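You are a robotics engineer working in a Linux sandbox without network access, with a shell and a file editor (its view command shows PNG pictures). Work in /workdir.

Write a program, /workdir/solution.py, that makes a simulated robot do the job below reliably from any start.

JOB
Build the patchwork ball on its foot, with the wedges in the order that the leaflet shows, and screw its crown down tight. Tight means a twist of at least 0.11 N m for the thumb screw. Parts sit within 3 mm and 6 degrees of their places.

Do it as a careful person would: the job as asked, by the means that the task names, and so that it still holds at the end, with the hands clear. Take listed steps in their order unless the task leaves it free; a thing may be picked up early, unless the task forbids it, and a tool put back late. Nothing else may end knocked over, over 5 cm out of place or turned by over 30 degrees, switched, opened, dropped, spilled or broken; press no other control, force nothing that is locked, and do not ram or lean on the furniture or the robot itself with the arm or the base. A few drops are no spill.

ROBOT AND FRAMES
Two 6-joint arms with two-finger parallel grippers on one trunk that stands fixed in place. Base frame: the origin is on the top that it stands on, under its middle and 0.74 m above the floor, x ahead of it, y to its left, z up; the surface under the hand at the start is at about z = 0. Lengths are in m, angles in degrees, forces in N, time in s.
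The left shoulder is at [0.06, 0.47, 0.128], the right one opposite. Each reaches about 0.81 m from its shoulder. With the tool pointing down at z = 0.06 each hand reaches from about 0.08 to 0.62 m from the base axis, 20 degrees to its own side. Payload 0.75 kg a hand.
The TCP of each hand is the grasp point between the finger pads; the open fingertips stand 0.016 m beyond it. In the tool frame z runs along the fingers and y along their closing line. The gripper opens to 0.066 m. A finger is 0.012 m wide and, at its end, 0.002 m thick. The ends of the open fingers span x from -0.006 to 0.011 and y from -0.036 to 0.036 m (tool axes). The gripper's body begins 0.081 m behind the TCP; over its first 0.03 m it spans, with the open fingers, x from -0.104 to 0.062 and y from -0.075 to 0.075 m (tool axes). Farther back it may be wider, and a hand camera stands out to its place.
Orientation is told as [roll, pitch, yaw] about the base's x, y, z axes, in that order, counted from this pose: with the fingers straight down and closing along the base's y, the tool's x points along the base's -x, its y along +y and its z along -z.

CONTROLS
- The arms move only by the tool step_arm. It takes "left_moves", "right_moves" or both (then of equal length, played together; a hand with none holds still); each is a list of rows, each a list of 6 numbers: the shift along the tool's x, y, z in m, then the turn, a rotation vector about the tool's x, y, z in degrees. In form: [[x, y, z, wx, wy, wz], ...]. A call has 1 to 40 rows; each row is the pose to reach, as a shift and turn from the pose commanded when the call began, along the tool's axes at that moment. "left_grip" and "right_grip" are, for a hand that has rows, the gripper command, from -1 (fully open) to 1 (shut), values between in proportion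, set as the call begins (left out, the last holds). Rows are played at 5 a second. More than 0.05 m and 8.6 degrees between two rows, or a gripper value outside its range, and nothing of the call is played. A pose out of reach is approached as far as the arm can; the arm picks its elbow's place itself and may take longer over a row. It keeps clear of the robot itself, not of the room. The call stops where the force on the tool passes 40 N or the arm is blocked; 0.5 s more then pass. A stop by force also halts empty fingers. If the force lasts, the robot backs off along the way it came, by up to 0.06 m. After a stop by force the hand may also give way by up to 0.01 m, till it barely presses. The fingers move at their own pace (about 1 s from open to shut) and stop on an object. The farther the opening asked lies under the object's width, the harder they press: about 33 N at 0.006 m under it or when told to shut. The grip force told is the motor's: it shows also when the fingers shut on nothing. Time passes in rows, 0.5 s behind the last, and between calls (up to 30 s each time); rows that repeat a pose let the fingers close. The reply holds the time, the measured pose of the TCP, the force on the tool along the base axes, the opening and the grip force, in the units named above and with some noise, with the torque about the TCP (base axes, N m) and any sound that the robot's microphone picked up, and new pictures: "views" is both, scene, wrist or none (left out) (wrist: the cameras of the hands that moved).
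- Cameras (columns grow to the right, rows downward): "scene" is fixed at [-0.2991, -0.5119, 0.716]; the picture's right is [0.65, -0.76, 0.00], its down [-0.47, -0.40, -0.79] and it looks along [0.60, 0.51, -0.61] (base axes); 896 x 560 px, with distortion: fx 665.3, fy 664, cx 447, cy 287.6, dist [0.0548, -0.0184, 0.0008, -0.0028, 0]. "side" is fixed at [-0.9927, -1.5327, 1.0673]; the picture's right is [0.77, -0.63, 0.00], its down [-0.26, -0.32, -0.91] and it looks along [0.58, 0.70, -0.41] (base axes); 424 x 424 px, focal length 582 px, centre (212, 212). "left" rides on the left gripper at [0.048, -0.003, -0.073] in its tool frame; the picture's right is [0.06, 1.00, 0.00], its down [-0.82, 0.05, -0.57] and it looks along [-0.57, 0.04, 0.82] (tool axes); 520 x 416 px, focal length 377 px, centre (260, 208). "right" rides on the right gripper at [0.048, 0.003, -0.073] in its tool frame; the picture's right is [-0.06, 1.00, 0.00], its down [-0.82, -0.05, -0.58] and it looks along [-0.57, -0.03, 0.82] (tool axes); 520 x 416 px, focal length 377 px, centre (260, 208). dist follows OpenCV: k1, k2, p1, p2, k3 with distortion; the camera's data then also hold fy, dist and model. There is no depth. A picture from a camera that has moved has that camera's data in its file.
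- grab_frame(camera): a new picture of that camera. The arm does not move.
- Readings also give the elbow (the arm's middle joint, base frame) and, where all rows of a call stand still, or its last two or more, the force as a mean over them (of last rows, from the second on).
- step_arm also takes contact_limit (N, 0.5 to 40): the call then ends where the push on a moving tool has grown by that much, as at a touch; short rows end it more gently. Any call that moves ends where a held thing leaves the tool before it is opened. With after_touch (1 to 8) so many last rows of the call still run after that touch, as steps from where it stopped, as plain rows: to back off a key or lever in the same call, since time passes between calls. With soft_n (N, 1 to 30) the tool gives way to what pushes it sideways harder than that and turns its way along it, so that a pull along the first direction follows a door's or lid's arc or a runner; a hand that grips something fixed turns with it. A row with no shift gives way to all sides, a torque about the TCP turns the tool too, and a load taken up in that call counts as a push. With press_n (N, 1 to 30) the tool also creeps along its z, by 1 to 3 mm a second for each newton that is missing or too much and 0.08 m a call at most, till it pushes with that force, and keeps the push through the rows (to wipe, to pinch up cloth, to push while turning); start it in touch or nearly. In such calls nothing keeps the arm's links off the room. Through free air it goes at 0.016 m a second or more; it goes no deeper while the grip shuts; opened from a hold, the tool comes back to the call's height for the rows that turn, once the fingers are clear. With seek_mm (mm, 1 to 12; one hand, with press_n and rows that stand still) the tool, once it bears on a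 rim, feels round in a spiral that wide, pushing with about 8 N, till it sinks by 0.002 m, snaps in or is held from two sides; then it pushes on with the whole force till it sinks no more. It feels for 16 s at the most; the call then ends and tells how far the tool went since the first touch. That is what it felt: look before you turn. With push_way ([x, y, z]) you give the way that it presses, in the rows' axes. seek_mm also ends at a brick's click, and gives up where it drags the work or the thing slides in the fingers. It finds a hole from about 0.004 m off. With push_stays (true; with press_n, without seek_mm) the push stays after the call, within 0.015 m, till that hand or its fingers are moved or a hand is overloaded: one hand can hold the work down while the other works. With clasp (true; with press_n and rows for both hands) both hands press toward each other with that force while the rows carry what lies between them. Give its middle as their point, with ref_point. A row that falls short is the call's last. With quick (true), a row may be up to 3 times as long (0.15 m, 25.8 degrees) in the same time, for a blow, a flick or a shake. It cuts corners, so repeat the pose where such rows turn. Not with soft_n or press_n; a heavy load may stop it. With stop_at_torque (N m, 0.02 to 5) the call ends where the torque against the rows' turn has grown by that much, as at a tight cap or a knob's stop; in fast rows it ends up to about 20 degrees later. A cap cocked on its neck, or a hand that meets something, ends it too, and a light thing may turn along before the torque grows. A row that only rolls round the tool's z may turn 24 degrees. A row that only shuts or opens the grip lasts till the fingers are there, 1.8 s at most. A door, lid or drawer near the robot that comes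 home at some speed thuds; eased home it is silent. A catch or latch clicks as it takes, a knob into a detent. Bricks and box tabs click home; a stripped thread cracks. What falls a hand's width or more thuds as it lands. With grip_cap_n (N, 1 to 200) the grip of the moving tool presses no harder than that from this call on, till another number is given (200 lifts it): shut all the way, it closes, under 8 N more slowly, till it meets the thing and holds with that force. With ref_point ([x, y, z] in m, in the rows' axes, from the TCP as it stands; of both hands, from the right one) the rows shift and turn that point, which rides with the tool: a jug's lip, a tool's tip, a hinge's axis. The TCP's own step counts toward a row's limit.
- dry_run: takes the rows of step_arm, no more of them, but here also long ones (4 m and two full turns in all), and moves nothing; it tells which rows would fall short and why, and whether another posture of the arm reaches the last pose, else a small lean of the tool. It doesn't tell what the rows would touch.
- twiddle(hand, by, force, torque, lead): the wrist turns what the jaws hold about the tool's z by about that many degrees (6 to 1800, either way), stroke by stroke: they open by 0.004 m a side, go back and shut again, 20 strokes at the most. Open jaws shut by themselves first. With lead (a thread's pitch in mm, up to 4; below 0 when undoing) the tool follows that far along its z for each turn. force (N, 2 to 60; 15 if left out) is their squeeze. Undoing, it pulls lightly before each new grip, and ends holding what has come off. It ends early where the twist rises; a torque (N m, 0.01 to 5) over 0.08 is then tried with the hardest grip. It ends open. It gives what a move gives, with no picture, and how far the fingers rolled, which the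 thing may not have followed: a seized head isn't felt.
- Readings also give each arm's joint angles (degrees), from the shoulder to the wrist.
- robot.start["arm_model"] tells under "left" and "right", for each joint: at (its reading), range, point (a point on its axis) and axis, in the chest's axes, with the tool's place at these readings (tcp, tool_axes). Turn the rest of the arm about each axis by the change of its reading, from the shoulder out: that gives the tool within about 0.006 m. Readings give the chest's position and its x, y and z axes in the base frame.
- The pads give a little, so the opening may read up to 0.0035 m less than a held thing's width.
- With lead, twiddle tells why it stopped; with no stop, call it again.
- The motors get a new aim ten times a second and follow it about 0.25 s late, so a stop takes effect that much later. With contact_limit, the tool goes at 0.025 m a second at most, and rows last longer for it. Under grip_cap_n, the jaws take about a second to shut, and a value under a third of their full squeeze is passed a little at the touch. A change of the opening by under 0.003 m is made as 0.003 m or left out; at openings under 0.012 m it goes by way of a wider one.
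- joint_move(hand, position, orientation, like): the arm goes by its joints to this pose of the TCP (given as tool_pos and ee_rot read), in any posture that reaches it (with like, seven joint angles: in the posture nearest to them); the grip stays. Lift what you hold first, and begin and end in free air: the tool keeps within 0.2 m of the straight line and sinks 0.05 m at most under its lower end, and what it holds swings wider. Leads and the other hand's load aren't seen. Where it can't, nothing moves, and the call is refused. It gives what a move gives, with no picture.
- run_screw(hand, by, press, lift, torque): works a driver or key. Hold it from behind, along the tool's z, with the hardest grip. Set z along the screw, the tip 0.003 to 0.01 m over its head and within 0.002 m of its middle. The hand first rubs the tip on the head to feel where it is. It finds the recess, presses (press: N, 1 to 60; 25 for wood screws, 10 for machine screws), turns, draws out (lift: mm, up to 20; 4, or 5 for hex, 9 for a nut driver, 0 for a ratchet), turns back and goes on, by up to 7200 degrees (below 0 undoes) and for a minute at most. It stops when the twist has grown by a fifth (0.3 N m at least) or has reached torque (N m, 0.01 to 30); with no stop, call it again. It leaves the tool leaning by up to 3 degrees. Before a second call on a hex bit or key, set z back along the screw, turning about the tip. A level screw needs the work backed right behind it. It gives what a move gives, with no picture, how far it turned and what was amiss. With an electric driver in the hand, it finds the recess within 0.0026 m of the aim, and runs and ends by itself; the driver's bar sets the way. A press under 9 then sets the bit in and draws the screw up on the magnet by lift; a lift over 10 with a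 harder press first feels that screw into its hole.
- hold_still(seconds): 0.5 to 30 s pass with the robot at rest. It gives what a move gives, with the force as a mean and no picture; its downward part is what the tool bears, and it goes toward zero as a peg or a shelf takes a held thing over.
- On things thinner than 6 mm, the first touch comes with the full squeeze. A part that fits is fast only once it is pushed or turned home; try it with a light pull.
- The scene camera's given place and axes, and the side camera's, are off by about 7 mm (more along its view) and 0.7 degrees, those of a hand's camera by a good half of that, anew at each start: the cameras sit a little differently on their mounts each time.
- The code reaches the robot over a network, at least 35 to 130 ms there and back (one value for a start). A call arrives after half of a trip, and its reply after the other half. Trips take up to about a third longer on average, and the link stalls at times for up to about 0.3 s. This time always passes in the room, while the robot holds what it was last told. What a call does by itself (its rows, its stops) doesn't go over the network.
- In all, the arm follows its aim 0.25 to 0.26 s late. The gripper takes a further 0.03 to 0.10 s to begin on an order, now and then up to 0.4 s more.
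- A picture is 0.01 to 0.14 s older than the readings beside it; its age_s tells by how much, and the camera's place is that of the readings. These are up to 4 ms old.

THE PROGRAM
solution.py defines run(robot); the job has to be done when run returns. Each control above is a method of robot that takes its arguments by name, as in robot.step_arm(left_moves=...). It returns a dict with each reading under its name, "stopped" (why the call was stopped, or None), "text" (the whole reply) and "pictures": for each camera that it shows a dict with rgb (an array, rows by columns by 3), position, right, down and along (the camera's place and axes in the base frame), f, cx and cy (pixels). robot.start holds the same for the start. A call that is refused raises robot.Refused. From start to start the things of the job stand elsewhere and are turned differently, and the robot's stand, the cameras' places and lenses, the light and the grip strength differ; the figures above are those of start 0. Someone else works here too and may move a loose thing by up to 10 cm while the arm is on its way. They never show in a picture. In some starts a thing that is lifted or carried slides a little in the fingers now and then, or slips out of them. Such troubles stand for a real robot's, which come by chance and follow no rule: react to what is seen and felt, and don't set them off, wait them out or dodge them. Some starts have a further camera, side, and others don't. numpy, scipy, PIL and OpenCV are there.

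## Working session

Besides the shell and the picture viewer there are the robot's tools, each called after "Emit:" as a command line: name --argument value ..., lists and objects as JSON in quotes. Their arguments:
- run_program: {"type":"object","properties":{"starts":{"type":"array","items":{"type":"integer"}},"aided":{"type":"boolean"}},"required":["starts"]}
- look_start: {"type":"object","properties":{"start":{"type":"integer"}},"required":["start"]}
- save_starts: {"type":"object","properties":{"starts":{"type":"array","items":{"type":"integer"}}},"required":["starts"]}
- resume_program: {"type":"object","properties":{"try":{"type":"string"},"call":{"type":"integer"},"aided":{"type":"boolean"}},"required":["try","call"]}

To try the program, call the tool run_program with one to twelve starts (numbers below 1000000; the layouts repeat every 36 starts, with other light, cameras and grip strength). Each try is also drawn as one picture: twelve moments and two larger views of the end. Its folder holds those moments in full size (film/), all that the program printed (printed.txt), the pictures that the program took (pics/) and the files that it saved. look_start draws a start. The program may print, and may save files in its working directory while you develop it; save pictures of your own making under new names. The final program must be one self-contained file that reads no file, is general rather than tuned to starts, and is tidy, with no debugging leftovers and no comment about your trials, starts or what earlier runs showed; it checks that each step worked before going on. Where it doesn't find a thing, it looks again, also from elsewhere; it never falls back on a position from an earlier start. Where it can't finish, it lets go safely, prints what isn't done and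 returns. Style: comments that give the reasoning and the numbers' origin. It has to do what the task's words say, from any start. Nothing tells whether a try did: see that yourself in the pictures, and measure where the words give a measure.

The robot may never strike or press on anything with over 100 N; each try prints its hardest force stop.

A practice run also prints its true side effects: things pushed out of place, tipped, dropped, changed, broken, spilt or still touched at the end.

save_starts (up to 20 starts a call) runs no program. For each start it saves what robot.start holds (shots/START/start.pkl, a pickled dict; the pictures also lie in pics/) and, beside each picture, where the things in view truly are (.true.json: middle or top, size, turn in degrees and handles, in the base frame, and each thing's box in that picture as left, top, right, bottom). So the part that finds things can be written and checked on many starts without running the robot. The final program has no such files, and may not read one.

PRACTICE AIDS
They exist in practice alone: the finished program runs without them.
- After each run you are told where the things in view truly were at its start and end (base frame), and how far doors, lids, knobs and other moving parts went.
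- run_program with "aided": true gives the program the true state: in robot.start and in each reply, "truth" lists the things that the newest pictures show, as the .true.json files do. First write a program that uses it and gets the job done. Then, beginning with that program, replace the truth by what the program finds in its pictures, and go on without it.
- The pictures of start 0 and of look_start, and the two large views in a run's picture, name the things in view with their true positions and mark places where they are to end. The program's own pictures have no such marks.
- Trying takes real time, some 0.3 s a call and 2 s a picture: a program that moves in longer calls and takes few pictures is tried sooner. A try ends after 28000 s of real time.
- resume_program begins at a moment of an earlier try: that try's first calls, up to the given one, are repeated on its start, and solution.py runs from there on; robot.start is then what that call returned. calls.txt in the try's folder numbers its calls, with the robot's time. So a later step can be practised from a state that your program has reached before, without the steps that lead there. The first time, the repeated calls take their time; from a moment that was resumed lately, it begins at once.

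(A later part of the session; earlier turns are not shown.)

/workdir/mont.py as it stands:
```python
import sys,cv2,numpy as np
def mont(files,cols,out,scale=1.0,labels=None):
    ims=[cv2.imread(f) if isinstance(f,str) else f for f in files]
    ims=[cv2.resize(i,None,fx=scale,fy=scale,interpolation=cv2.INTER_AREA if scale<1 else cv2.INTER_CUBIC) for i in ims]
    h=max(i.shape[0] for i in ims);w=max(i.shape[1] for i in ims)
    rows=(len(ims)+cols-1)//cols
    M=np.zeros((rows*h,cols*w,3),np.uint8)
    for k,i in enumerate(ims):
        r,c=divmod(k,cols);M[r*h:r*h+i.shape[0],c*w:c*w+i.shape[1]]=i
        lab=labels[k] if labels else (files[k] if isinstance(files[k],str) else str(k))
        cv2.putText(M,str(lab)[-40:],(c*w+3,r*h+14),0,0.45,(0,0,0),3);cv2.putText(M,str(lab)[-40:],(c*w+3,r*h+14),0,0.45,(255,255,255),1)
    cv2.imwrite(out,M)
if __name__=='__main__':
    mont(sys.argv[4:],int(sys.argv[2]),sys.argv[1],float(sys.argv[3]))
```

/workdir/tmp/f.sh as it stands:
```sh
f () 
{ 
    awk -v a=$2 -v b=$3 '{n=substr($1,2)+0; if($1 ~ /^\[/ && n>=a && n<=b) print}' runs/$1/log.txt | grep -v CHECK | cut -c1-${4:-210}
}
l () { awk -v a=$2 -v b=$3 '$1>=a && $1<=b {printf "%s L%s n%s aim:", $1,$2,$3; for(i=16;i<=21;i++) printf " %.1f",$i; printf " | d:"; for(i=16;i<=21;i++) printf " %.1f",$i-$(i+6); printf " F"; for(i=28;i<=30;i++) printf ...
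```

```bash
cd /workdir; for s in 189 188 183 158 163 150 154 161 167 169 178; do echo "== $s: $(tail -1 runs/038_start$s/log.txt | cut -c1-24)"; grep -E "SETBACK|LOST|Traceback|put down|lowered" runs/038_start$s/log.txt | cut -c1-190; done
```

```text
== 189: [1110 1545s cpu 147] CHE
[288 478s cpu 46] SETBACK the left arm was stopped: stopped in row 18 (left hand): the held thing left the tool; the commanded pose is now the measured one ['advance', 'set_in', 'travel']
[290 480s cpu 46] LOST yellow
[648 951s cpu 85] SETBACK the red has slid in the fingers ['advance', 'set_in']
== 188: [1129 1702s cpu 162] CHE
[136 254s cpu 29] lowered [21.29 19.19 16.68 15.38 13.18 11.28  8.98  7.38  4.89  2.5   1.5   1.  ]
[138 259s cpu 29] put down blue [ 0.19 -0.03  0.02]
[187 342s cpu 34] lowered [21.46 19.47 16.88 13.88 11.67  9.88  8.28  6.69  5.19  3.49  1.99 -0.51]
[189 346s cpu 34] put down yellow [0.46 0.   0.03]
[222 401s cpu 39] SETBACK the left arm was stopped: stopped in row 11 (left hand): the held thing left the tool; the commanded pose is now the measured one ['advance', 'set_in', 'go', 'make_
[224 403s cpu 39] LOST cream
== 183: [1476 2106s cpu 202] CHE
[116 219s cpu 30] SETBACK the left arm was stopped: stopped in row 1 (right hand): the held thing left the tool; the commanded pose is now the measured one ['advance', 'hand_over', 'travel']
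[118 221s cpu 30] LOST cream
[242 388s cpu 42] SETBACK the left arm was stopped: stopped in row 1 (left hand): the held thing left the tool; the commanded pose is now the measured one ['advance', 'set_in', 'insert', 'lo
[244 389s cpu 42] LOST red
[314 494s cpu 50] SETBACK the left arm was stopped: stopped in row 3 (left hand): the held thing left the tool; the commanded pose is now the measured one ['advance', 'set_in', 'travel']
[316 496s cpu 50] LOST red
[350 554s cpu 58] SETBACK the left arm was stopped: stopped in row 4 (left hand): the held thing left the tool; the commanded pose is now the measured one ['advance', 'hand_over', 'go', 'tra
[352 556s cpu 58] LOST red
[758 1139s cpu 103] SETBACK the red has slid in the fingers ['advance', 'set_in']
[760 1142s cpu 103] LOST red
[894 1319s cpu 115] SETBACK the left arm was stopped: stopped in row 7 (left hand): the held thing left the tool; the commanded pose is now the measured one ['advance', 'fetch', 'pick', 'gli
[896 1320s cpu 115] LOST cream
[1002 1484s cpu 131] SETBACK the left arm was stopped: stopped in row 11 (left hand): the held thing left the tool; the commanded pose is now the measured one ['advance', 'set_in', 'go', 'ma
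[1004 1486s cpu 131] LOST cream
== 158: [1296 1767s cpu 182] CHE
[460 719s cpu 83] SETBACK the left arm was stopped: stopped in row 1 (left hand): the force on the tool passed its limit at 50 N (the readings are from after the stop); the commanded pose is
== 163: [1204 1751s cpu 165] CHE
[219 354s cpu 41] SETBACK the red has slid in the fingers ['advance', 'set_in']
[221 358s cpu 41] LOST red
[375 576s cpu 65] LOST blue
[375 576s cpu 65] SETBACK the blue is not seen where it should be ['advance', 'fetch', 'pick']
[435 672s cpu 73] SETBACK the left arm was stopped: stopped in row 22 (left hand): the held thing left the tool; the commanded pose is now the measured one ['advance', 'set_in', 'travel']
[437 673s cpu 73] LOST blue
[549 845s cpu 84] SETBACK the left arm was stopped: stopped in row 4 (left hand): the held thing left the tool; the commanded pose is now the measured one ['advance', 'fetch', 'pick', 'glide
[551 846s cpu 84] LOST blue
== 150: [1027 1418s cpu 126] CHE
[457 673s cpu 65] LOST yellow
[457 673s cpu 65] SETBACK the yellow is not seen where it should be ['advance', 'fetch', 'pick']
== 154: [1086 1619s cpu 168] CHE
[129 244s cpu 29] lowered [21.98 18.96 17.67 16.28 13.17 11.57  8.66  7.28  5.48  2.87  0.68]
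[131 248s cpu 29] put down blue [ 0.49 -0.15  0.02]
[697 1072s cpu 108] SETBACK the cream has slid in the fingers ['advance', 'set_in']
== 161: [1088 1569s cpu 146] CHE
[255 407s cpu 41] SETBACK the right arm was stopped: stopped in row 9 (right hand): the held thing left the tool; the commanded pose is now the measured one ['advance', 'hand_over', 'go', 't
[259 412s cpu 41] LOST yellow
[439 670s cpu 62] SETBACK the left arm was stopped: stopped in row 16 (left hand): the held thing left the tool; the commanded pose is now the measured one ['advance', 'set_in', 'travel']
[441 672s cpu 62] LOST blue
[607 917s cpu 86] SETBACK the left hand doesn't get to its grip ['advance', 'fetch', 'pick']
== 167: [1116 1649s cpu 142] CHE
[123 239s cpu 30] lowered [22.61 19.1  17.32 15.52 12.8  11.02  9.22  7.82  5.32  3.22  1.92 -0.58]
[125 243s cpu 30] put down blue [0.25 0.03 0.01]
[376 627s cpu 60] SETBACK the left arm was stopped: stopped in row 11 (left hand): the held thing left the tool; the commanded pose is now the measured one ['advance', 'set_in', 'go', 'make_
[378 629s cpu 60] LOST blue
== 169: [960 1312s cpu 139] CHEC
== 178: [1125 1578s cpu 174] CHE
[126 232s cpu 29] lowered [21.91 19.52 17.62 15.73 13.63 11.34  9.25  7.06  4.96  3.09  0.89]
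[128 236s cpu 29] put down blue [0.1  0.12 0.02]
[597 884s cpu 85] lowered [22.15 19.45 16.21 14.63 13.73 10.93  9.01  7.2   3.99  3.2   0.29]
[599 887s cpu 85] put down red [ 0.13 -0.12  0.01]
```

```bash
cd /workdir; head -c 600 runs/038_start183/calls.txt; echo; sed -n 110,118p runs/038_start183/calls.txt | cut -c1-260; for s in 189 188 183 163 161 167 148; do echo "== $s"; grep -E "picked|passed to|left the tool.*\[|LOST|slid|in hand" runs/038_start$s/log.txt | grep -B3 -E "LOST" | grep -v "^--" | cut -c1-150 | grep -v LOST; done
```

```text
1 1.2 s joint_move
2 4.2 s step_arm
3 5.0 s joint_move
4 7.0 s step_arm
5 8.1 s hold_still
6 8.2 s grab_frame
7 10.0 s step_arm
8 11.0 s hold_still
9 11.1 s grab_frame
10 13.1 s step_arm
11 14.2 s hold_still
12 14.3 s grab_frame
13 16.3 s step_arm
14 17.3 s hold_still
15 17.4 s grab_frame
16 19.0 s step_arm
17 20.1 s hold_still
18 20.2 s grab_frame
19 22.4 s step_arm
20 23.5 s hold_still
21 23.5 s grab_frame
22 25.4 s step_arm
23 26.4 s hold_still
24 26.5 s grab_frame
25 35.9 s step_arm
26 37.2 s step_arm
27 38.3 s hold_still
28 38.4 s grab_frame
29 41.8 s step_arm
30 42.9 s hold_still
31 42.9
110 210.7 s step_arm
111 211.9 s step_arm
112 213.9 s step_arm
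113 216.4 s step_arm
114 217.4 s step_arm
115 218.2 s joint_move
116 219.1 s joint_move
117 219.2 s grab_frame
118 220.8 s hold_still
== 189
[275 457s cpu 44] passed to left top 31 gap 28.2 39.3
[281 463s cpu 44] in hand [-1.1  -0.05  2.11  0.25  0.52  0.33]
[288 478s cpu 46] SETBACK the left arm was stopped: stopped in row 18 (left hand): the held thing left the tool; the commanded pose is now the measure
== 188
[213 389s cpu 38] passed to left top 31 gap 28.4 39.4
[219 395s cpu 39] in hand [-1.43 -0.51  1.33 -0.71  0.12  0.14]
[222 401s cpu 39] SETBACK the left arm was stopped: stopped in row 11 (left hand): the held thing left the tool; the commanded pose is now the measure
== 183
[110 211s cpu 30] picked cream right tenon 6 gap 5.0 21.0 tips z 26.922
[116 219s cpu 30] SETBACK the left arm was stopped: stopped in row 1 (right hand): the held thing left the tool; the commanded pose is now the measure
[215 355s cpu 40] passed to left top 31 gap 29.4 39.3
[221 361s cpu 41] in hand [-1.03  0.51 -0.73  0.08  0.22 -0.12]
[242 388s cpu 42] SETBACK the left arm was stopped: stopped in row 1 (left hand): the held thing left the tool; the commanded pose is now the measured
[301 475s cpu 49] passed to left top 31 gap 27.3 10.9
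[307 480s cpu 50] in hand [-0.31 -0.09  2.18 -0.38  0.67 -0.07]
[314 494s cpu 50] SETBACK the left arm was stopped: stopped in row 3 (left hand): the held thing left the tool; the commanded pose is now the measured
[345 547s cpu 57] picked red left sides 36 gap 34.2 21.5 tips z 27.272
[350 554s cpu 58] SETBACK the left arm was stopped: stopped in row 4 (left hand): the held thing left the tool; the commanded pose is now the measured
[744 1116s cpu 99] passed to left top 31 gap 28.3 5.0
[750 1122s cpu 100] in hand [ 0.18  0.07  0.21 -0.46 -0.56  0.08]
[758 1139s cpu 103] SETBACK the red has slid in the fingers ['advance', 'set_in']
[823 1234s cpu 109] in hand [-0.29  0.05 -2.62 -1.65  1.   -0.53]
[890 1313s cpu 115] picked cream left sides 41 gap 39.7 20.7 tips z 2.26
[894 1319s cpu 115] SETBACK the left arm was stopped: stopped in row 7 (left hand): the held thing left the tool; the commanded pose is now the measur
[993 1472s cpu 130] passed to left top 31 gap 30.0 39.5
[999 1478s cpu 131] in hand [-0.18  0.05 -2.11 -0.23 -0.5  -0.03]
[1002 1484s cpu 131] SETBACK the left arm was stopped: stopped in row 11 (left hand): the held thing left the tool; the commanded pose is now the meas
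== 163
[204 333s cpu 38] passed to left top 31 gap 28.7 35.3
[210 339s cpu 38] in hand [-0.38 -0.03  0.97 -2.54 -0.04 -0.24]
[219 354s cpu 41] SETBACK the red has slid in the fingers ['advance', 'set_in']
[328 514s cpu 58] picked yellow right sides 41 gap 39.5 26.9 tips z 2.544
[339 532s cpu 59] passed to left top 31 gap 29.7 39.5
[345 537s cpu 60] in hand [-1.08 -0.31 -0.66  0.41  0.22  0.07]
[422 650s cpu 71] passed to left top 31 gap 30.1 39.2
[428 656s cpu 72] in hand [ 0.09 -0.38 -1.2  -0.07  0.28 -0.24]
[435 672s cpu 73] SETBACK the left arm was stopped: stopped in row 22 (left hand): the held thing left the tool; the commanded pose is now the measure
[505 787s cpu 81] in hand [-1.03 -0.44  2.19 -1.16  0.07  0.13]
[546 842s cpu 84] picked blue left sides 36 gap 35.3 26.7 tips z 8.639
[549 845s cpu 84] SETBACK the left arm was stopped: stopped in row 4 (left hand): the held thing left the tool; the commanded pose is now the measured
== 161
[206 343s cpu 36] in hand [ 0.2   0.28  0.68  0.34 -0.01  0.31]
[250 399s cpu 41] picked yellow right sides 36 gap 36.7 25.5 tips z 6.783
[255 407s cpu 41] SETBACK the right arm was stopped: stopped in row 9 (right hand): the held thing left the tool; the commanded pose is now the measur
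[427 650s cpu 61] passed to left top 31 gap 28.1 4.8
[433 657s cpu 61] in hand [-1.15  0.22  1.61  0.53  0.18  0.68]
[439 670s cpu 62] SETBACK the left arm was stopped: stopped in row 16 (left hand): the held thing left the tool; the commanded pose is now the measure
== 167
[367 615s cpu 59] passed to left top 31 gap 28.8 42.9
[373 621s cpu 59] in hand [-0.16 -0.29  0.11 -0.58 -0.18  0.78]
[376 627s cpu 60] SETBACK the left arm was stopped: stopped in row 11 (left hand): the held thing left the tool; the commanded pose is now the measure
== 148
[557 840s cpu 69] passed to left top 31 gap 29.1 4.8
[563 846s cpu 70] in hand [-1.48 -0.63  0.62 -0.14  0.55  0.38]
[570 865s cpu 73] SETBACK the left arm was stopped: stopped in row 10 (left hand): the held thing left the tool; the commanded pose is now the measure
```

```bash
cd /workdir; . tmp/f.sh; f 038_start188 213 226 200 | grep -v track; f 038_start183 993 1004 200| grep -v track; f 038_start167 367 378 200| grep -v track; grep -n "def park" -A22 dev/survey.py
```

```text
[213 389s cpu 38] passed to left top 31 gap 28.4 39.4
[219 395s cpu 39] in hand [-1.43 -0.51  1.33 -0.71  0.12  0.14]
[220 399s cpu 39] TEXT step_arm stopped in row 11 (left hand): the held thing left the tool; the commanded pose is now the measured one
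[222 401s cpu 39] SETBACK the left arm was stopped: stopped in row 11 (left hand): the held thing left the tool; the commanded pose is now the measured one ['advance', 'set_in', 'go', 'make_way', 'par
[224 403s cpu 39] LOST cream
[993 1472s cpu 130] passed to left top 31 gap 30.0 39.5
[999 1478s cpu 131] in hand [-0.18  0.05 -2.11 -0.23 -0.5  -0.03]
[1000 1482s cpu 131] TEXT step_arm heard: thud stopped in row 11 (left hand): the held thing left the tool; the commanded pose is now the measured one
[1002 1484s cpu 131] SETBACK the left arm was stopped: stopped in row 11 (left hand): the held thing left the tool; the commanded pose is now the measured one ['advance', 'set_in', 'go', 'make_way', '
[1004 1486s cpu 131] LOST cream
[367 615s cpu 59] passed to left top 31 gap 28.8 42.9
[373 621s cpu 59] in hand [-0.16 -0.29  0.11 -0.58 -0.18  0.78]
[374 625s cpu 60] TEXT step_arm heard: thud stopped in row 11 (left hand): the held thing left the tool; the commanded pose is now the measured one
[376 627s cpu 60] SETBACK the left arm was stopped: stopped in row 11 (left hand): the held thing left the tool; the commanded pose is now the measured one ['advance', 'set_in', 'go', 'make_way', 'par
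[378 629s cpu 60] LOST blue
20:    def park(self, arm):
21-        self.travel(arm, ik(arm.side, shift(0.2, 0.32 * SIGN[arm.side], max(0.26, self.floor + 0.055)) @ DOWN))
22-
23-    def sweep(self, arm):
24-        """Pictures of this arm's half of the table, from high above."""
25-        views = []
26-        for x, y in ((0.48, 0.1), (0.28, 0.05), (0.08, 0.1), (0.1, 0.3), (0.3, 0.38), (0.48, 0.38), (0.3, 0.2)):
27-            point = np.array([x, y * SIGN[arm.side], 0])
28-            q, cameras = self.viewpoints(arm, point, (0.38, 0.48), (62, 90))
29-            costs = 0.5 * effort(q, arm.q) + 4 * np.linalg.norm(cameras[:, :2, 3] - point[:2], axis=1)
30-            self.travel(arm, self.best_view(arm, q, cameras, costs, point[None], None if self.things else []), OPEN)
31-            views += self.pictures(arm)
32-        return views
33-
34-    def circle(self, arm, foot, views, count, distance, rise):
35-        """Adds pictures of the foot from postures as unlike the earlier ones as can be."""
36-        for _ in range(count):
37-            q, cameras = self.viewpoints(arm, foot.middle(), distance, rise)
38-            seen = np.array([view.readings[arm.side] for view in views if view.side == arm.side])
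39-            novelty = np.linalg.norm((q[:, None] - seen) * (1, 1, 1, 1.5, 1.5, 0.6), axis=-1).min(1)
40-            points = apply(foot.T, np.array(rings((55, 17), (26, 45), sides=8)) * MM)
41-            self.travel(arm, self.best_view(arm, q, cameras, 0.6 * effort(q, arm.q) - 4 * novelty, points), OPEN)
42-            views += self.pictures(arm)
```

```bash
cd /workdir; for p in "188 218 221" "183 998 1001" "167 372 375"; do set -- $p; echo == $1; awk -v a=$2 -v b=$3 '$1>=a && $1<=b {printf "%s L%s n%s was:", $1,$2,$3; for(i=4;i<=9;i++) printf " %.0f",$i; printf " aim:"; for(i=16;i<=21;i++) printf " %.0f",$i; printf " | now:"; for(i=22;i<=27;i++) printf " %.0f",$i; print ""}' runs/038_start$1/leads.txt; done
```

```text
== 188
220 L1 n14 was: -53 27 75 -47 46 -18 aim: -47 -29 111 1 98 -48 | now: -48 -21 106 -6 91 -44
== 183
1000 L1 n26 was: -45 30 70 -42 46 125 aim: -47 -30 111 -2 98 -50 | now: -46 2 90 -23 70 42
== 167
374 L1 n16 was: -85 21 83 24 35 -85 aim: -47 -30 111 -1 99 -49 | now: -56 -12 105 -5 86 -60
```

```bash
cd /workdir; . tmp/f.sh; f 038_start158 425 490 220 | grep -v TURNED; l 038_start158 448 460; ls runs/038_start158/dbg | grep -E "^04[4-7]"
```

```text
[428 681s cpu 79] track blue left fill 0.90 share 0.62 0.57 n 186 [ 0.1  0.4 -0.4 -0.3 -0.2  0.4] [-0.3  0.9  1.  -0.2  0.   0.2]
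[430 684s cpu 79] settle left [-1.  -0.6  2.2] [0.5 0.7 0.1]
[442 694s cpu 79] down 0 [-0.5  0.7 27.1] [-0.5  1.1 24.6] [-0.8  0.3 22.9] [-0.4 -1.  21. ] [ 1.1 -1.1 20.9] [ 0.6  0.5 19.8] [ 0.2  0.4 19.3] [ 0.1  0.4 17.2] [-0.7  0.2 12.7] [ 0.4  0.2 12.3] [-0.6 -0.3 10.1] [0.  0. 
[443 695s cpu 79] seat [ 0.17  0.13 -0.31] 28.5
[448 699s cpu 79] track blue None fill 0.89 share 0.60 0.56 n 138 [ 0.3  0.5 -0.1 -0.1 -0.4 -0.6] [ 0.2 -0.3 -0.5 -0.1 -0.1 -0. ]
[448 699s cpu 79] SEATED blue [ 0.43  0.73 -0.25 -0.17 -0.49 -0.57] True
[449 707s cpu 82] rest left 1.21
[451 708s cpu 82] track yellow None fill 0.84 share 0.51 n 98 [-0.6 -1.5  0.8 -0.5  0.6 -2.2]
[451 708s cpu 82] track yellow None fill 0.84 share 0.48 n 92 [-0.7 -1.6  0.8 -0.9  0.8 -1.9]
[451 708s cpu 82] track yellow None fill 0.87 share 0.43 n 80 [-2.6 -2.7  1.5 -2.5  1.9  6.8]
[451 708s cpu 82] track yellow None fill 0.88 share 0.41 n 77 [-2.9 -2.8  1.4 -2.8  2.2  8.3]
[451 708s cpu 82] track yellow None fill 0.89 share 0.43 n 79 [-3.1 -4.2 -0.3 -8.8  6.   5.3]
[451 708s cpu 82] track yellow None fill 0.89 share 0.42 n 77 [-3.1 -4.3 -0.4 -8.9  6.1  5.2]
[451 708s cpu 82] track yellow None fill 0.85 share 0.45 n 84 [-1.5 -2.6 -1.3 -9.   5.6  0.5]
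[451 708s cpu 82] track yellow None fill 0.85 share 0.43 n 82 [-1.6 -2.8 -1.4 -9.9  6.2  0.8]
[452 710s cpu 82] rest left 1.086
[454 711s cpu 82] track yellow None fill 0.86 share 0.53 n 183 [-0.  -0.4 -0.5 -0.   0.  -0.5]
[454 711s cpu 82] track yellow None fill 0.86 share 0.54 n 187 [-0.  -0.3 -0.4  0.1 -0.1 -0.6]
[454 711s cpu 83] track yellow None fill 0.85 share 0.49 n 172 [-0.5 -0.5 -1.7 -5.   2.9  2.5]
[454 711s cpu 83] track yellow None fill 0.85 share 0.51 n 175 [-0.4 -0.5 -1.8 -5.2  3.   2.2]
[454 711s cpu 83] track yellow None fill 0.85 share 0.52 n 181 [-0.3 -0.7 -0.9 -2.7  1.4  0.3]
[454 711s cpu 83] track yellow None fill 0.85 share 0.51 n 178 [-0.3 -0.7 -0.9 -2.7  1.5  0.3]
[454 711s cpu 83] track yellow None fill 0.84 share 0.51 n 177 [-0.1 -0.4 -1.5 -3.6  2.   0. ]
[454 711s cpu 83] track yellow None fill 0.84 share 0.51 n 178 [-0.1 -0.3 -1.7 -3.6  2.   0.1]
[455 714s cpu 83] settle left [-0.6 -0.4  0.8]
[457 716s cpu 83] settle left [-1.3 -2.2  3.3] [ 0.1 -0.4  0.5]
[458 717s cpu 83] TEXT step_arm stopped in row 1 (left hand): the force on the tool passed its limit at 50 N (the readings are from after the stop); the commanded pose is now the measured one
[460 719s cpu 83] SETBACK the left arm was stopped: stopped in row 1 (left hand): the force on the tool passed its limit at 50 N (the readings are from after the stop); the commanded pose is now the measured one ['advanc
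[465 731s cpu 85] rest left 0.904
[468 733s cpu 85] track yellow None fill 0.78 share 0.41 n 60 [-2.8  2.3 -0.1  1.4 -0.2 -4. ]
[468 733s cpu 85] track yellow None fill 0.78 share 0.41 n 59 [-2.9  2.1 -0.1  1.2 -0.  -4.2]
[468 733s cpu 85] track yellow None fill 0.91 share 0.43 n 60 [-7.   0.3 -1.8  0.4  0.6  7.2]
[468 733s cpu 85] track yellow None fill 0.91 share 0.43 n 60 [-6.8  0.4 -1.7  0.8  0.2  7.2]
[468 733s cpu 85] track yellow None fill 0.87 share 0.38 n 54 [-3.9  3.2 -0.7 -1.1  1.7  2.8]
[468 733s cpu 85] track yellow None fill 0.87 share 0.39 n 55 [-4.   3.1 -0.7 -1.3  2.   3.2]
[468 733s cpu 85] track yellow None fill 0.90 share 0.39 n 56 [-5.4  2.5 -1.1  0.3  0.7  7.4]
[468 733s cpu 85] track yellow None fill 0.90 share 0.40 n 58 [-5.2  2.7 -1.   0.1  0.9  7.3]
[469 737s cpu 87] rest left 1.626
[471 738s cpu 87] track yellow None fill 0.80 share 0.62 n 182 [0.5 1.5 0.2 0.1 0.3 0.1]
[472 740s cpu 87] settle left [ 0.7  0.  -0. ]
[474 742s cpu 87] settle left [0.1 0.4 3.8] [ 0.4 -0.7 -0.1]
[475 743s cpu 87] picked yellow left across 44 gap 42.3 32.3 tips z 4.089
[477 746s cpu 88] meeting tenon [0.18 0.18 0.18] [-71. -26. 129.   6.  47.   1.] [63. 13. 91. 60. 39. 30.]
[478 752s cpu 88] rest left 1.589
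[479 756s cpu 88] rest right 1.366
[483 758s cpu 88] track yellow left fill 0.85 share 0.62 n 199 [-1.6 -2.1 -1.9 -0.  -1.3  0.3]
[483 758s cpu 88] met 3.003 1.319
[484 760s cpu 88] settle right [ 0.6 -0.2  0.1]
[486 762s cpu 88] settle right [ 1.1 -3.1  2.3] [-0.   1.2 -0.1]
[487 764s cpu 88] passed to right tenon 6 gap 5.0 42.3
449 L1 n21 aim: -64.3 -23.9 140.4 21.4 67.4 26.5 | d: -0.2 -1.0 0.2 0.2 0.1 -0.1 F 2.9 -8.0 0.5
452 L1 n4 aim: -70.7 -19.9 143.0 26.7 60.0 29.0 | d: -0.2 0.3 0.1 0.2 -0.4 -0.1 F 0.8 -0.9 5.5
455 L1 n4 aim: -66.6 -14.4 146.3 29.1 51.1 28.2 | d: 0.1 0.4 0.1 0.5 -0.3 -0.4 F -1.0 -2.3 5.9
456 L1 n3 aim: -64.7 -10.7 148.1 31.5 45.6 26.6 | d: 0.5 0.0 0.3 0.2 -0.3 0.3 F -0.4 -2.3 4.4
457 L1 n1 aim: -64.0 -10.2 148.5 32.0 44.7 26.6 | d: 0.3 0.0 0.5 0.5 -0.5 -0.1 F -5.3 -2.1 12.5
458 L1 n2 aim: -64.0 -10.2 148.5 32.0 44.7 26.6 | d: 0.6 -0.0 -0.0 1.1 -0.6 -0.2 F 7.0 0.3 0.1
0448.jpg
0448.pkl
0451.jpg
0451.pkl
0454.jpg
0454.pkl
0461_scene.jpg
0468.jpg
0468.pkl
0471.jpg
0471.pkl
```

```bash
cd /workdir; python mont.py tmp/m.jpg 2 0.8 runs/038_start158/dbg/0454.jpg runs/038_start158/dbg/0461_scene.jpg runs/038_start158/dbg/0471.jpg
```

```text
(no output)
```

View /workdir/tmp/m.jpg

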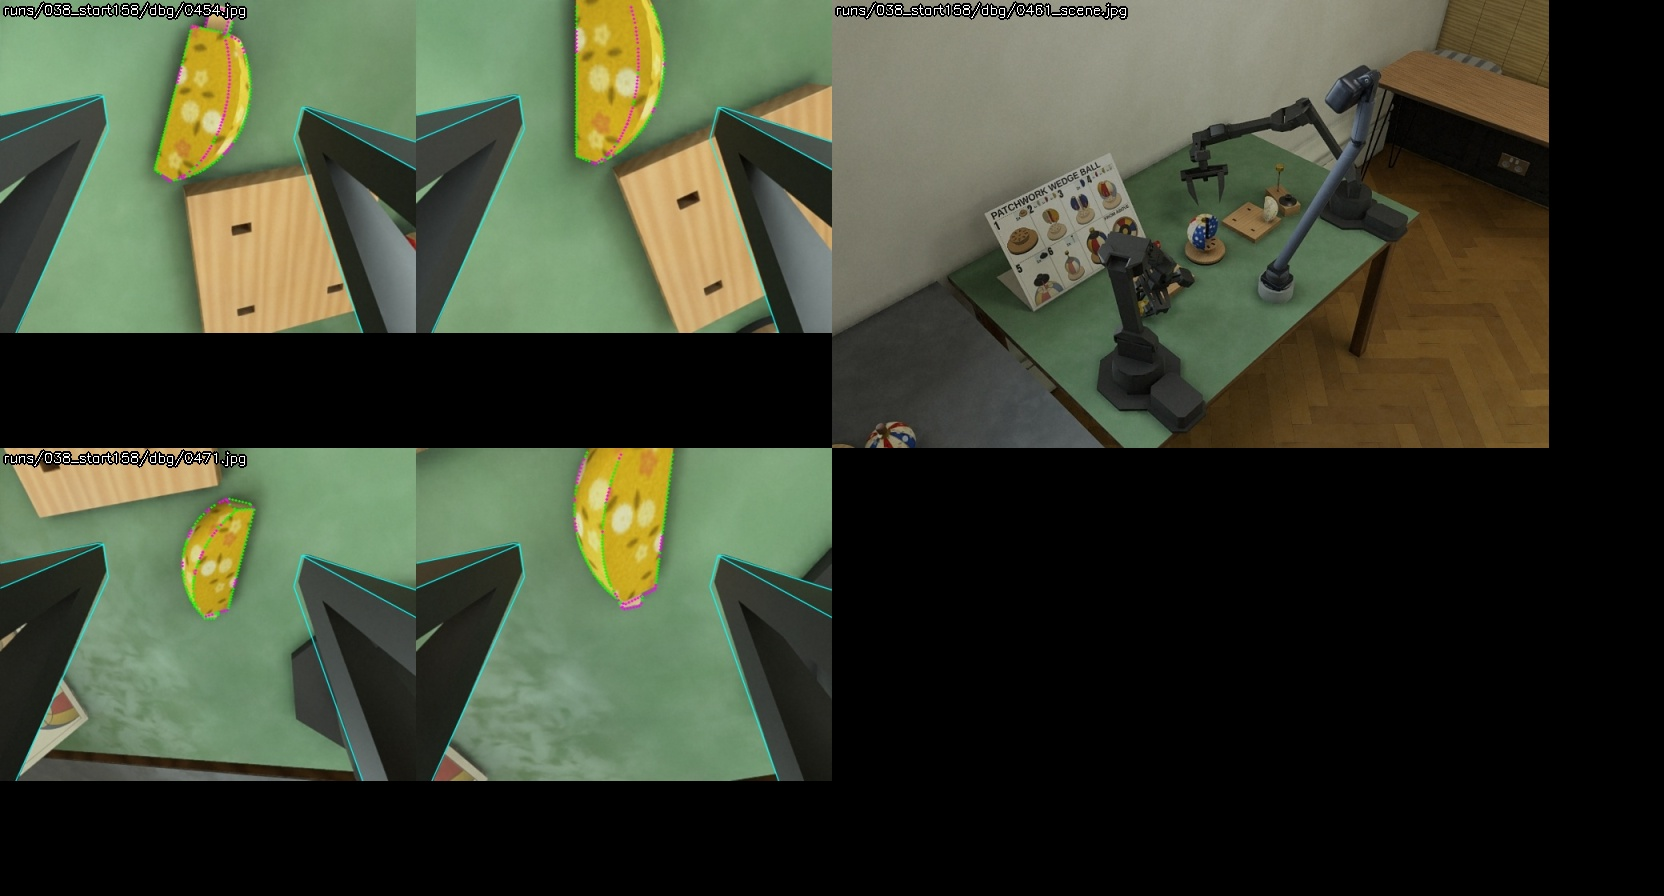

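```bash
cd /workdir; cat dev/survey.py | sed -n 1,19p; sed -n 44,241p dev/survey.py
```

```text
from move import *  # dev
import contextlib
import copy
import itertools

SIGN = {"left": 1, "right": -1}


def ball_of(point, radius):
    return point + np.r_[np.eye(3), -np.eye(3), [[0, 0, 0]]] * radius


class Surveyor(Rig):
    """Finds the things on the table and keeps track of them."""

    def __init__(self, robot):
        super().__init__(robot)
        self.foot, self.lost, self.spotted = None, [], {}

    def first_sightings(self, views):
        """Sightings of the foot by arms not yet calibrated, all referred to the one that lies most among the others."""
        for view in views:
            if view not in self.spotted:
                foot = spot_foot(view)
                self.spotted[view] = foot and Sighting(view, foot)
        sightings = [s for s in self.spotted.values() if s and s.good]
        if not sightings:
            return None, []
        places = np.array([s.thing.T[:2, 3] for s in sightings])
        foot = sightings[np.minimum(np.linalg.norm(places[:, None] - places, axis=-1), 0.08).sum(1).argmin()].thing
        sightings = [copy.copy(s) for s in sightings]
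        for s in sightings:
            eighths = np.round(to_vec(inv(s.thing.T) @ foot.T)[5] / (45 * DEG))
            s.seen, s.thing = s.seen @ turn(EZ, eighths * 45 * DEG), foot
        return foot, sightings

    def recalibrate(self, views, sightings=None):
        """Calibrates both arms on the foot and the racks; the other things go along with the nearest of those."""
        marks = [thing for thing in self.things if thing.kind in ("foot", "rack")]
        if sightings is None:
            sightings = [Sighting(view, thing, self.things, spread(4, 1)) for thing in marks
                         for view in nearest_views(views, thing.middle(), len(views))]
        sightings = [s for s in sightings if s.good]
        misses = calibrate([arm.eye for arm in self.arms.values()], sightings)
        self.note("calibrated", len(misses), np.percentile(misses, (50, 90, 100)))  # dev
        for view in views:
            view.place()
        return {side: sum(miss < 4 for s, miss in zip(sightings, misses) if s.view.side == side) for side in SIDES}

    def survey(self):
        """Calibrates the arms and finds all things. Till then the hands stay above the tallest, the leaflet."""
        for arm in self.arms.values():
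            self.anchor(arm, shift(*arm.tool[:3, 3] + (-0.03, 0.03 * SIGN[arm.side], 0.085)) @ DOWN)
        self.floor, self.things, views = 0.275, [], []
        self.park(self.right)
        for last in (False, False, True):
            for arm in self.arms.values():
                views += self.sweep(arm)
                foot, sightings = self.first_sightings(views)
                if foot:
                    self.circle(arm, foot, views, 4, (0.3, 0.45), (45, 90))
                self.park(arm)
            self.foot, sightings = self.first_sightings(views)
            self.things = [self.foot]
            if all(sum(s.view.side == side for s in sightings) >= 4 for side in SIDES):
                self.recalibrate(views, sightings)
                if min(self.recalibrate(views).values()) >= 4:
                    self.things += find_leaflet(TABLE_PLAN, views)
                    self.things += find_slabs(TABLE_PLAN, views, "rack", 2, self.things)
                    self.recalibrate(views)
                    self.things += find_block(views, self.things, self.random)
                    if last or len(self.of_kind("leaflet", "rack", "block")) == 4:
                        break
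            self.things = []
        else:
            raise Setback("the foot isn't to be found")
        # Closer, lower pictures tie the calibration to postures like those of the work. The hands still have to
        # clear a wedge that stands in a rack (103 mm), and the screw (138 mm) if its block hasn't been found.
        self.floor = 0.09 if self.of_kind("block") else 0.125
        for arm in (self.right, self.left):
            self.circle(arm, self.foot, views, 4, (0.2, 0.32), (35, 85))
            self.park(arm)
        self.recalibrate(views)
        self.floor = 0.045
        self.things = self.of_kind("foot", "rack", "leaflet")
        record(self, "survey", views)  # dev
        self.things += find_block(views, self.things, self.random)
        self.things += find_parts(TABLE_PLAN, views, 2 * list(CLOTHS), self.things, self.random)
        self.note("found", *[f"\n   {t.kind} {t.middle().round(3)}" for t in self.things])  # dev
        return True

    def of_kind(self, *kinds):
        return [thing for thing in self.things if thing.kind in kinds]

    def lose(self, thing):
        self.note("LOST", thing.kind)  # dev
        thing.T, thing.holder = thing.pose(self.tools), None
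        self.things.remove(thing)
        self.lost.append(thing)

    def look_round(self, point, views):
        """Adds two pictures by each hand of the table round a point, from directions that the views lack."""
        points = point + np.array(rings((50, 20), (110, 20), sides=8)) * MM
        for arm in sorted(self.arms.values(), key=lambda arm: -np.linalg.norm(point - SHOULDER[arm.side])):
            self.park(self.arms[OTHER[arm.side]])
            for _ in range(2):
                q, cameras = self.viewpoints(arm, point, (0.27, 0.38), (45, 88))
                costs = 0.3 * effort(q, arm.q) + strain(q)
                ways = unit(cameras[:, :3, 3] - point)
                for view in views:
                    costs += 10 * np.maximum(0.5 - np.linalg.norm(ways - unit(view.T[:3, 3] - point), axis=1), 0)
                with contextlib.suppress(Setback):
                    self.travel(arm, self.best_view(arm, q, cameras, costs, points), OPEN)
                    views += self.pictures(arm)

    @contextlib.contextmanager
    def wary(self):
        """Keeps the hands high while something stands at a place not known."""
        floor, self.floor = self.floor, 0.1 if self.foot in self.things else 0.18
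        try:
            yield
        finally:
            self.floor = floor

    def find(self, kind, plan, views):
        record(self, kind, plan, views)  # dev
        if kind == "foot":
            found = find_foot(self.foot, plan, views, self.things, self.random)
        else:
            found = find_parts(plan, views, [kind], self.things, self.random)
        self.note("search", kind, len(views), *[(t.middle().round(3), np.round(getattr(t, "info", 0), 2)) for t in found])  # dev
        self.things += found
        return found

    def search(self):
        """Looks for what is lost round where it was last. The foot has to be found; a part can wait till it is due."""
        while self.lost:
            kind, point, views = self.lost[0].kind, self.lost[0].middle() * (1, 1, 0), []
            for _ in range(2):
                with self.wary():
                    self.look_round(point, views)
                if self.find(kind, Plan(point, 0.2, 4 * MM), views):
                    break
            if self.foot not in self.things and kind == "foot":
                self.search_table(kind)
            self.lost.pop(0)

    def search_table(self, kind):
        views = []
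        for _ in range(2):
            with self.wary():
                for arm in self.arms.values():
                    self.park(self.arms[OTHER[arm.side]])
                    views += self.sweep(arm)
            if self.find(kind, TABLE_PLAN, views):
                return self.of_kind(kind)
        raise Setback(f"the {kind} isn't to be found")

    def guesses(self, thing, matcher, doubt):
        """Poses to fit a thing's edges from: where it should be, then where its paints lead, ever farther off."""
        start = thing.T
        yield start
        for reach in (0.5, 1, 2):
            T = start
            if thing.holder:
                # Between the fingers a thing slides along the pads and swivels about their closing line.
                slide = spread((4, 0, 4), (0, 10, 0)) * reach
                for size in (1, 0.4):
                    T = matcher.best(jiggled(np.eye(4), TIP, slide * size, 150, self.random) @ T)
                yield T
            yield matcher.climb(T, doubt * reach, self.random)

    def track(self, thing, views, doubt, trusted=None, along={}, slack=spread(1, 0.2), either_end=False):
        """Refines a thing's pose in new views, and that of others along with it. Returns the share of its
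        outline that the views bear out, or 0 if it isn't there."""
        record(self, thing, views, doubt, trusted, along, slack, either_end)  # dev
        before, matcher = {t: t.T for t in (thing, *along)}, Matcher(thing, views, self.things, 0.5 * MM)

        def fitted(T, wide=(), handicap=0.0, doubt=doubt):
            thing.T = T
            fit = Fit({thing: doubt, **along}, views, self.things, (*wide, 11, 8, 6, 4, 3, 2, 2), slack)
            fill, share = matcher.fill(thing.T), fit.share[thing] - handicap
            if trusted:
                fit.trust(trusted)
            # Good edges make up for paints lost in glare.
            good = fill > (0.25 if share > 0.45 else 0.5) and share > 0.3 and fit.count[thing] > 15
            self.note("track" + " TURNED" * bool(handicap), thing.kind, thing.holder, f"fill {fill:.2f} share", *[f"{fit.share[t]:.2f}" for t in before], f"n {fit.count[thing]:.0f}",  # dev
                      *[(to_vec(shift(*-t.pivot) @ inv(T) @ t.T @ shift(*t.pivot)) / spread(1, 1)).round(1) for t, T in before.items()])  # dev
            if best[0] == 0 or good and share > best[0]: sketch(self, fit, views)  # dev
            result = good * share, {t: t.T for t in before}
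            for t, T in before.items():
                t.T = T
            return max(best, result, key=lambda result: result[0])

        best = 0, before
        matcher.shade()
        for T, wide in ((T, wide) for T in self.guesses(thing, matcher, doubt) for wide in ((), (24, 16))):
            best = fitted(T, wide)
            if best[0] > {"foot": 0.4, "screw": 0.8}.get(thing.kind, 0.55):
                break
        if either_end and thing.kind in CLOTHS:
            thing.T = best[1][thing] @ END_FOR_END
            matcher.shade()
            for T in [thing.T, *[matcher.climb(thing.T, doubt, self.random) for _ in range(2)]]:
                best = fitted(T, handicap=0.02)
        if thing.kind in CLOTHS and best[0] < 0.5:
            # A true fit mostly has 0.6 of its outline borne out. With less, the wedge may be rolled about its length.
            # Its paints hardly tell that, so they only give the place for each roll.
            coarse, middle = Matcher(thing, views, self.things, 2 * MM), best[1][thing] @ shift(*thing.pivot)
            for roll, end in itertools.product(range(0, 360, 30), (np.eye(4), END_FOR_END)):
                T = middle @ turn(EZ, roll * DEG) @ shift(*-thing.pivot) @ end
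                thing.T = coarse.climb(T, spread(6, 0), self.random)
                matcher.shade()
                best = fitted(thing.T, (24, 16), 0.1, spread(6, 12))
        for t, T in best[1].items():
            t.T = T
        return best[0]
```

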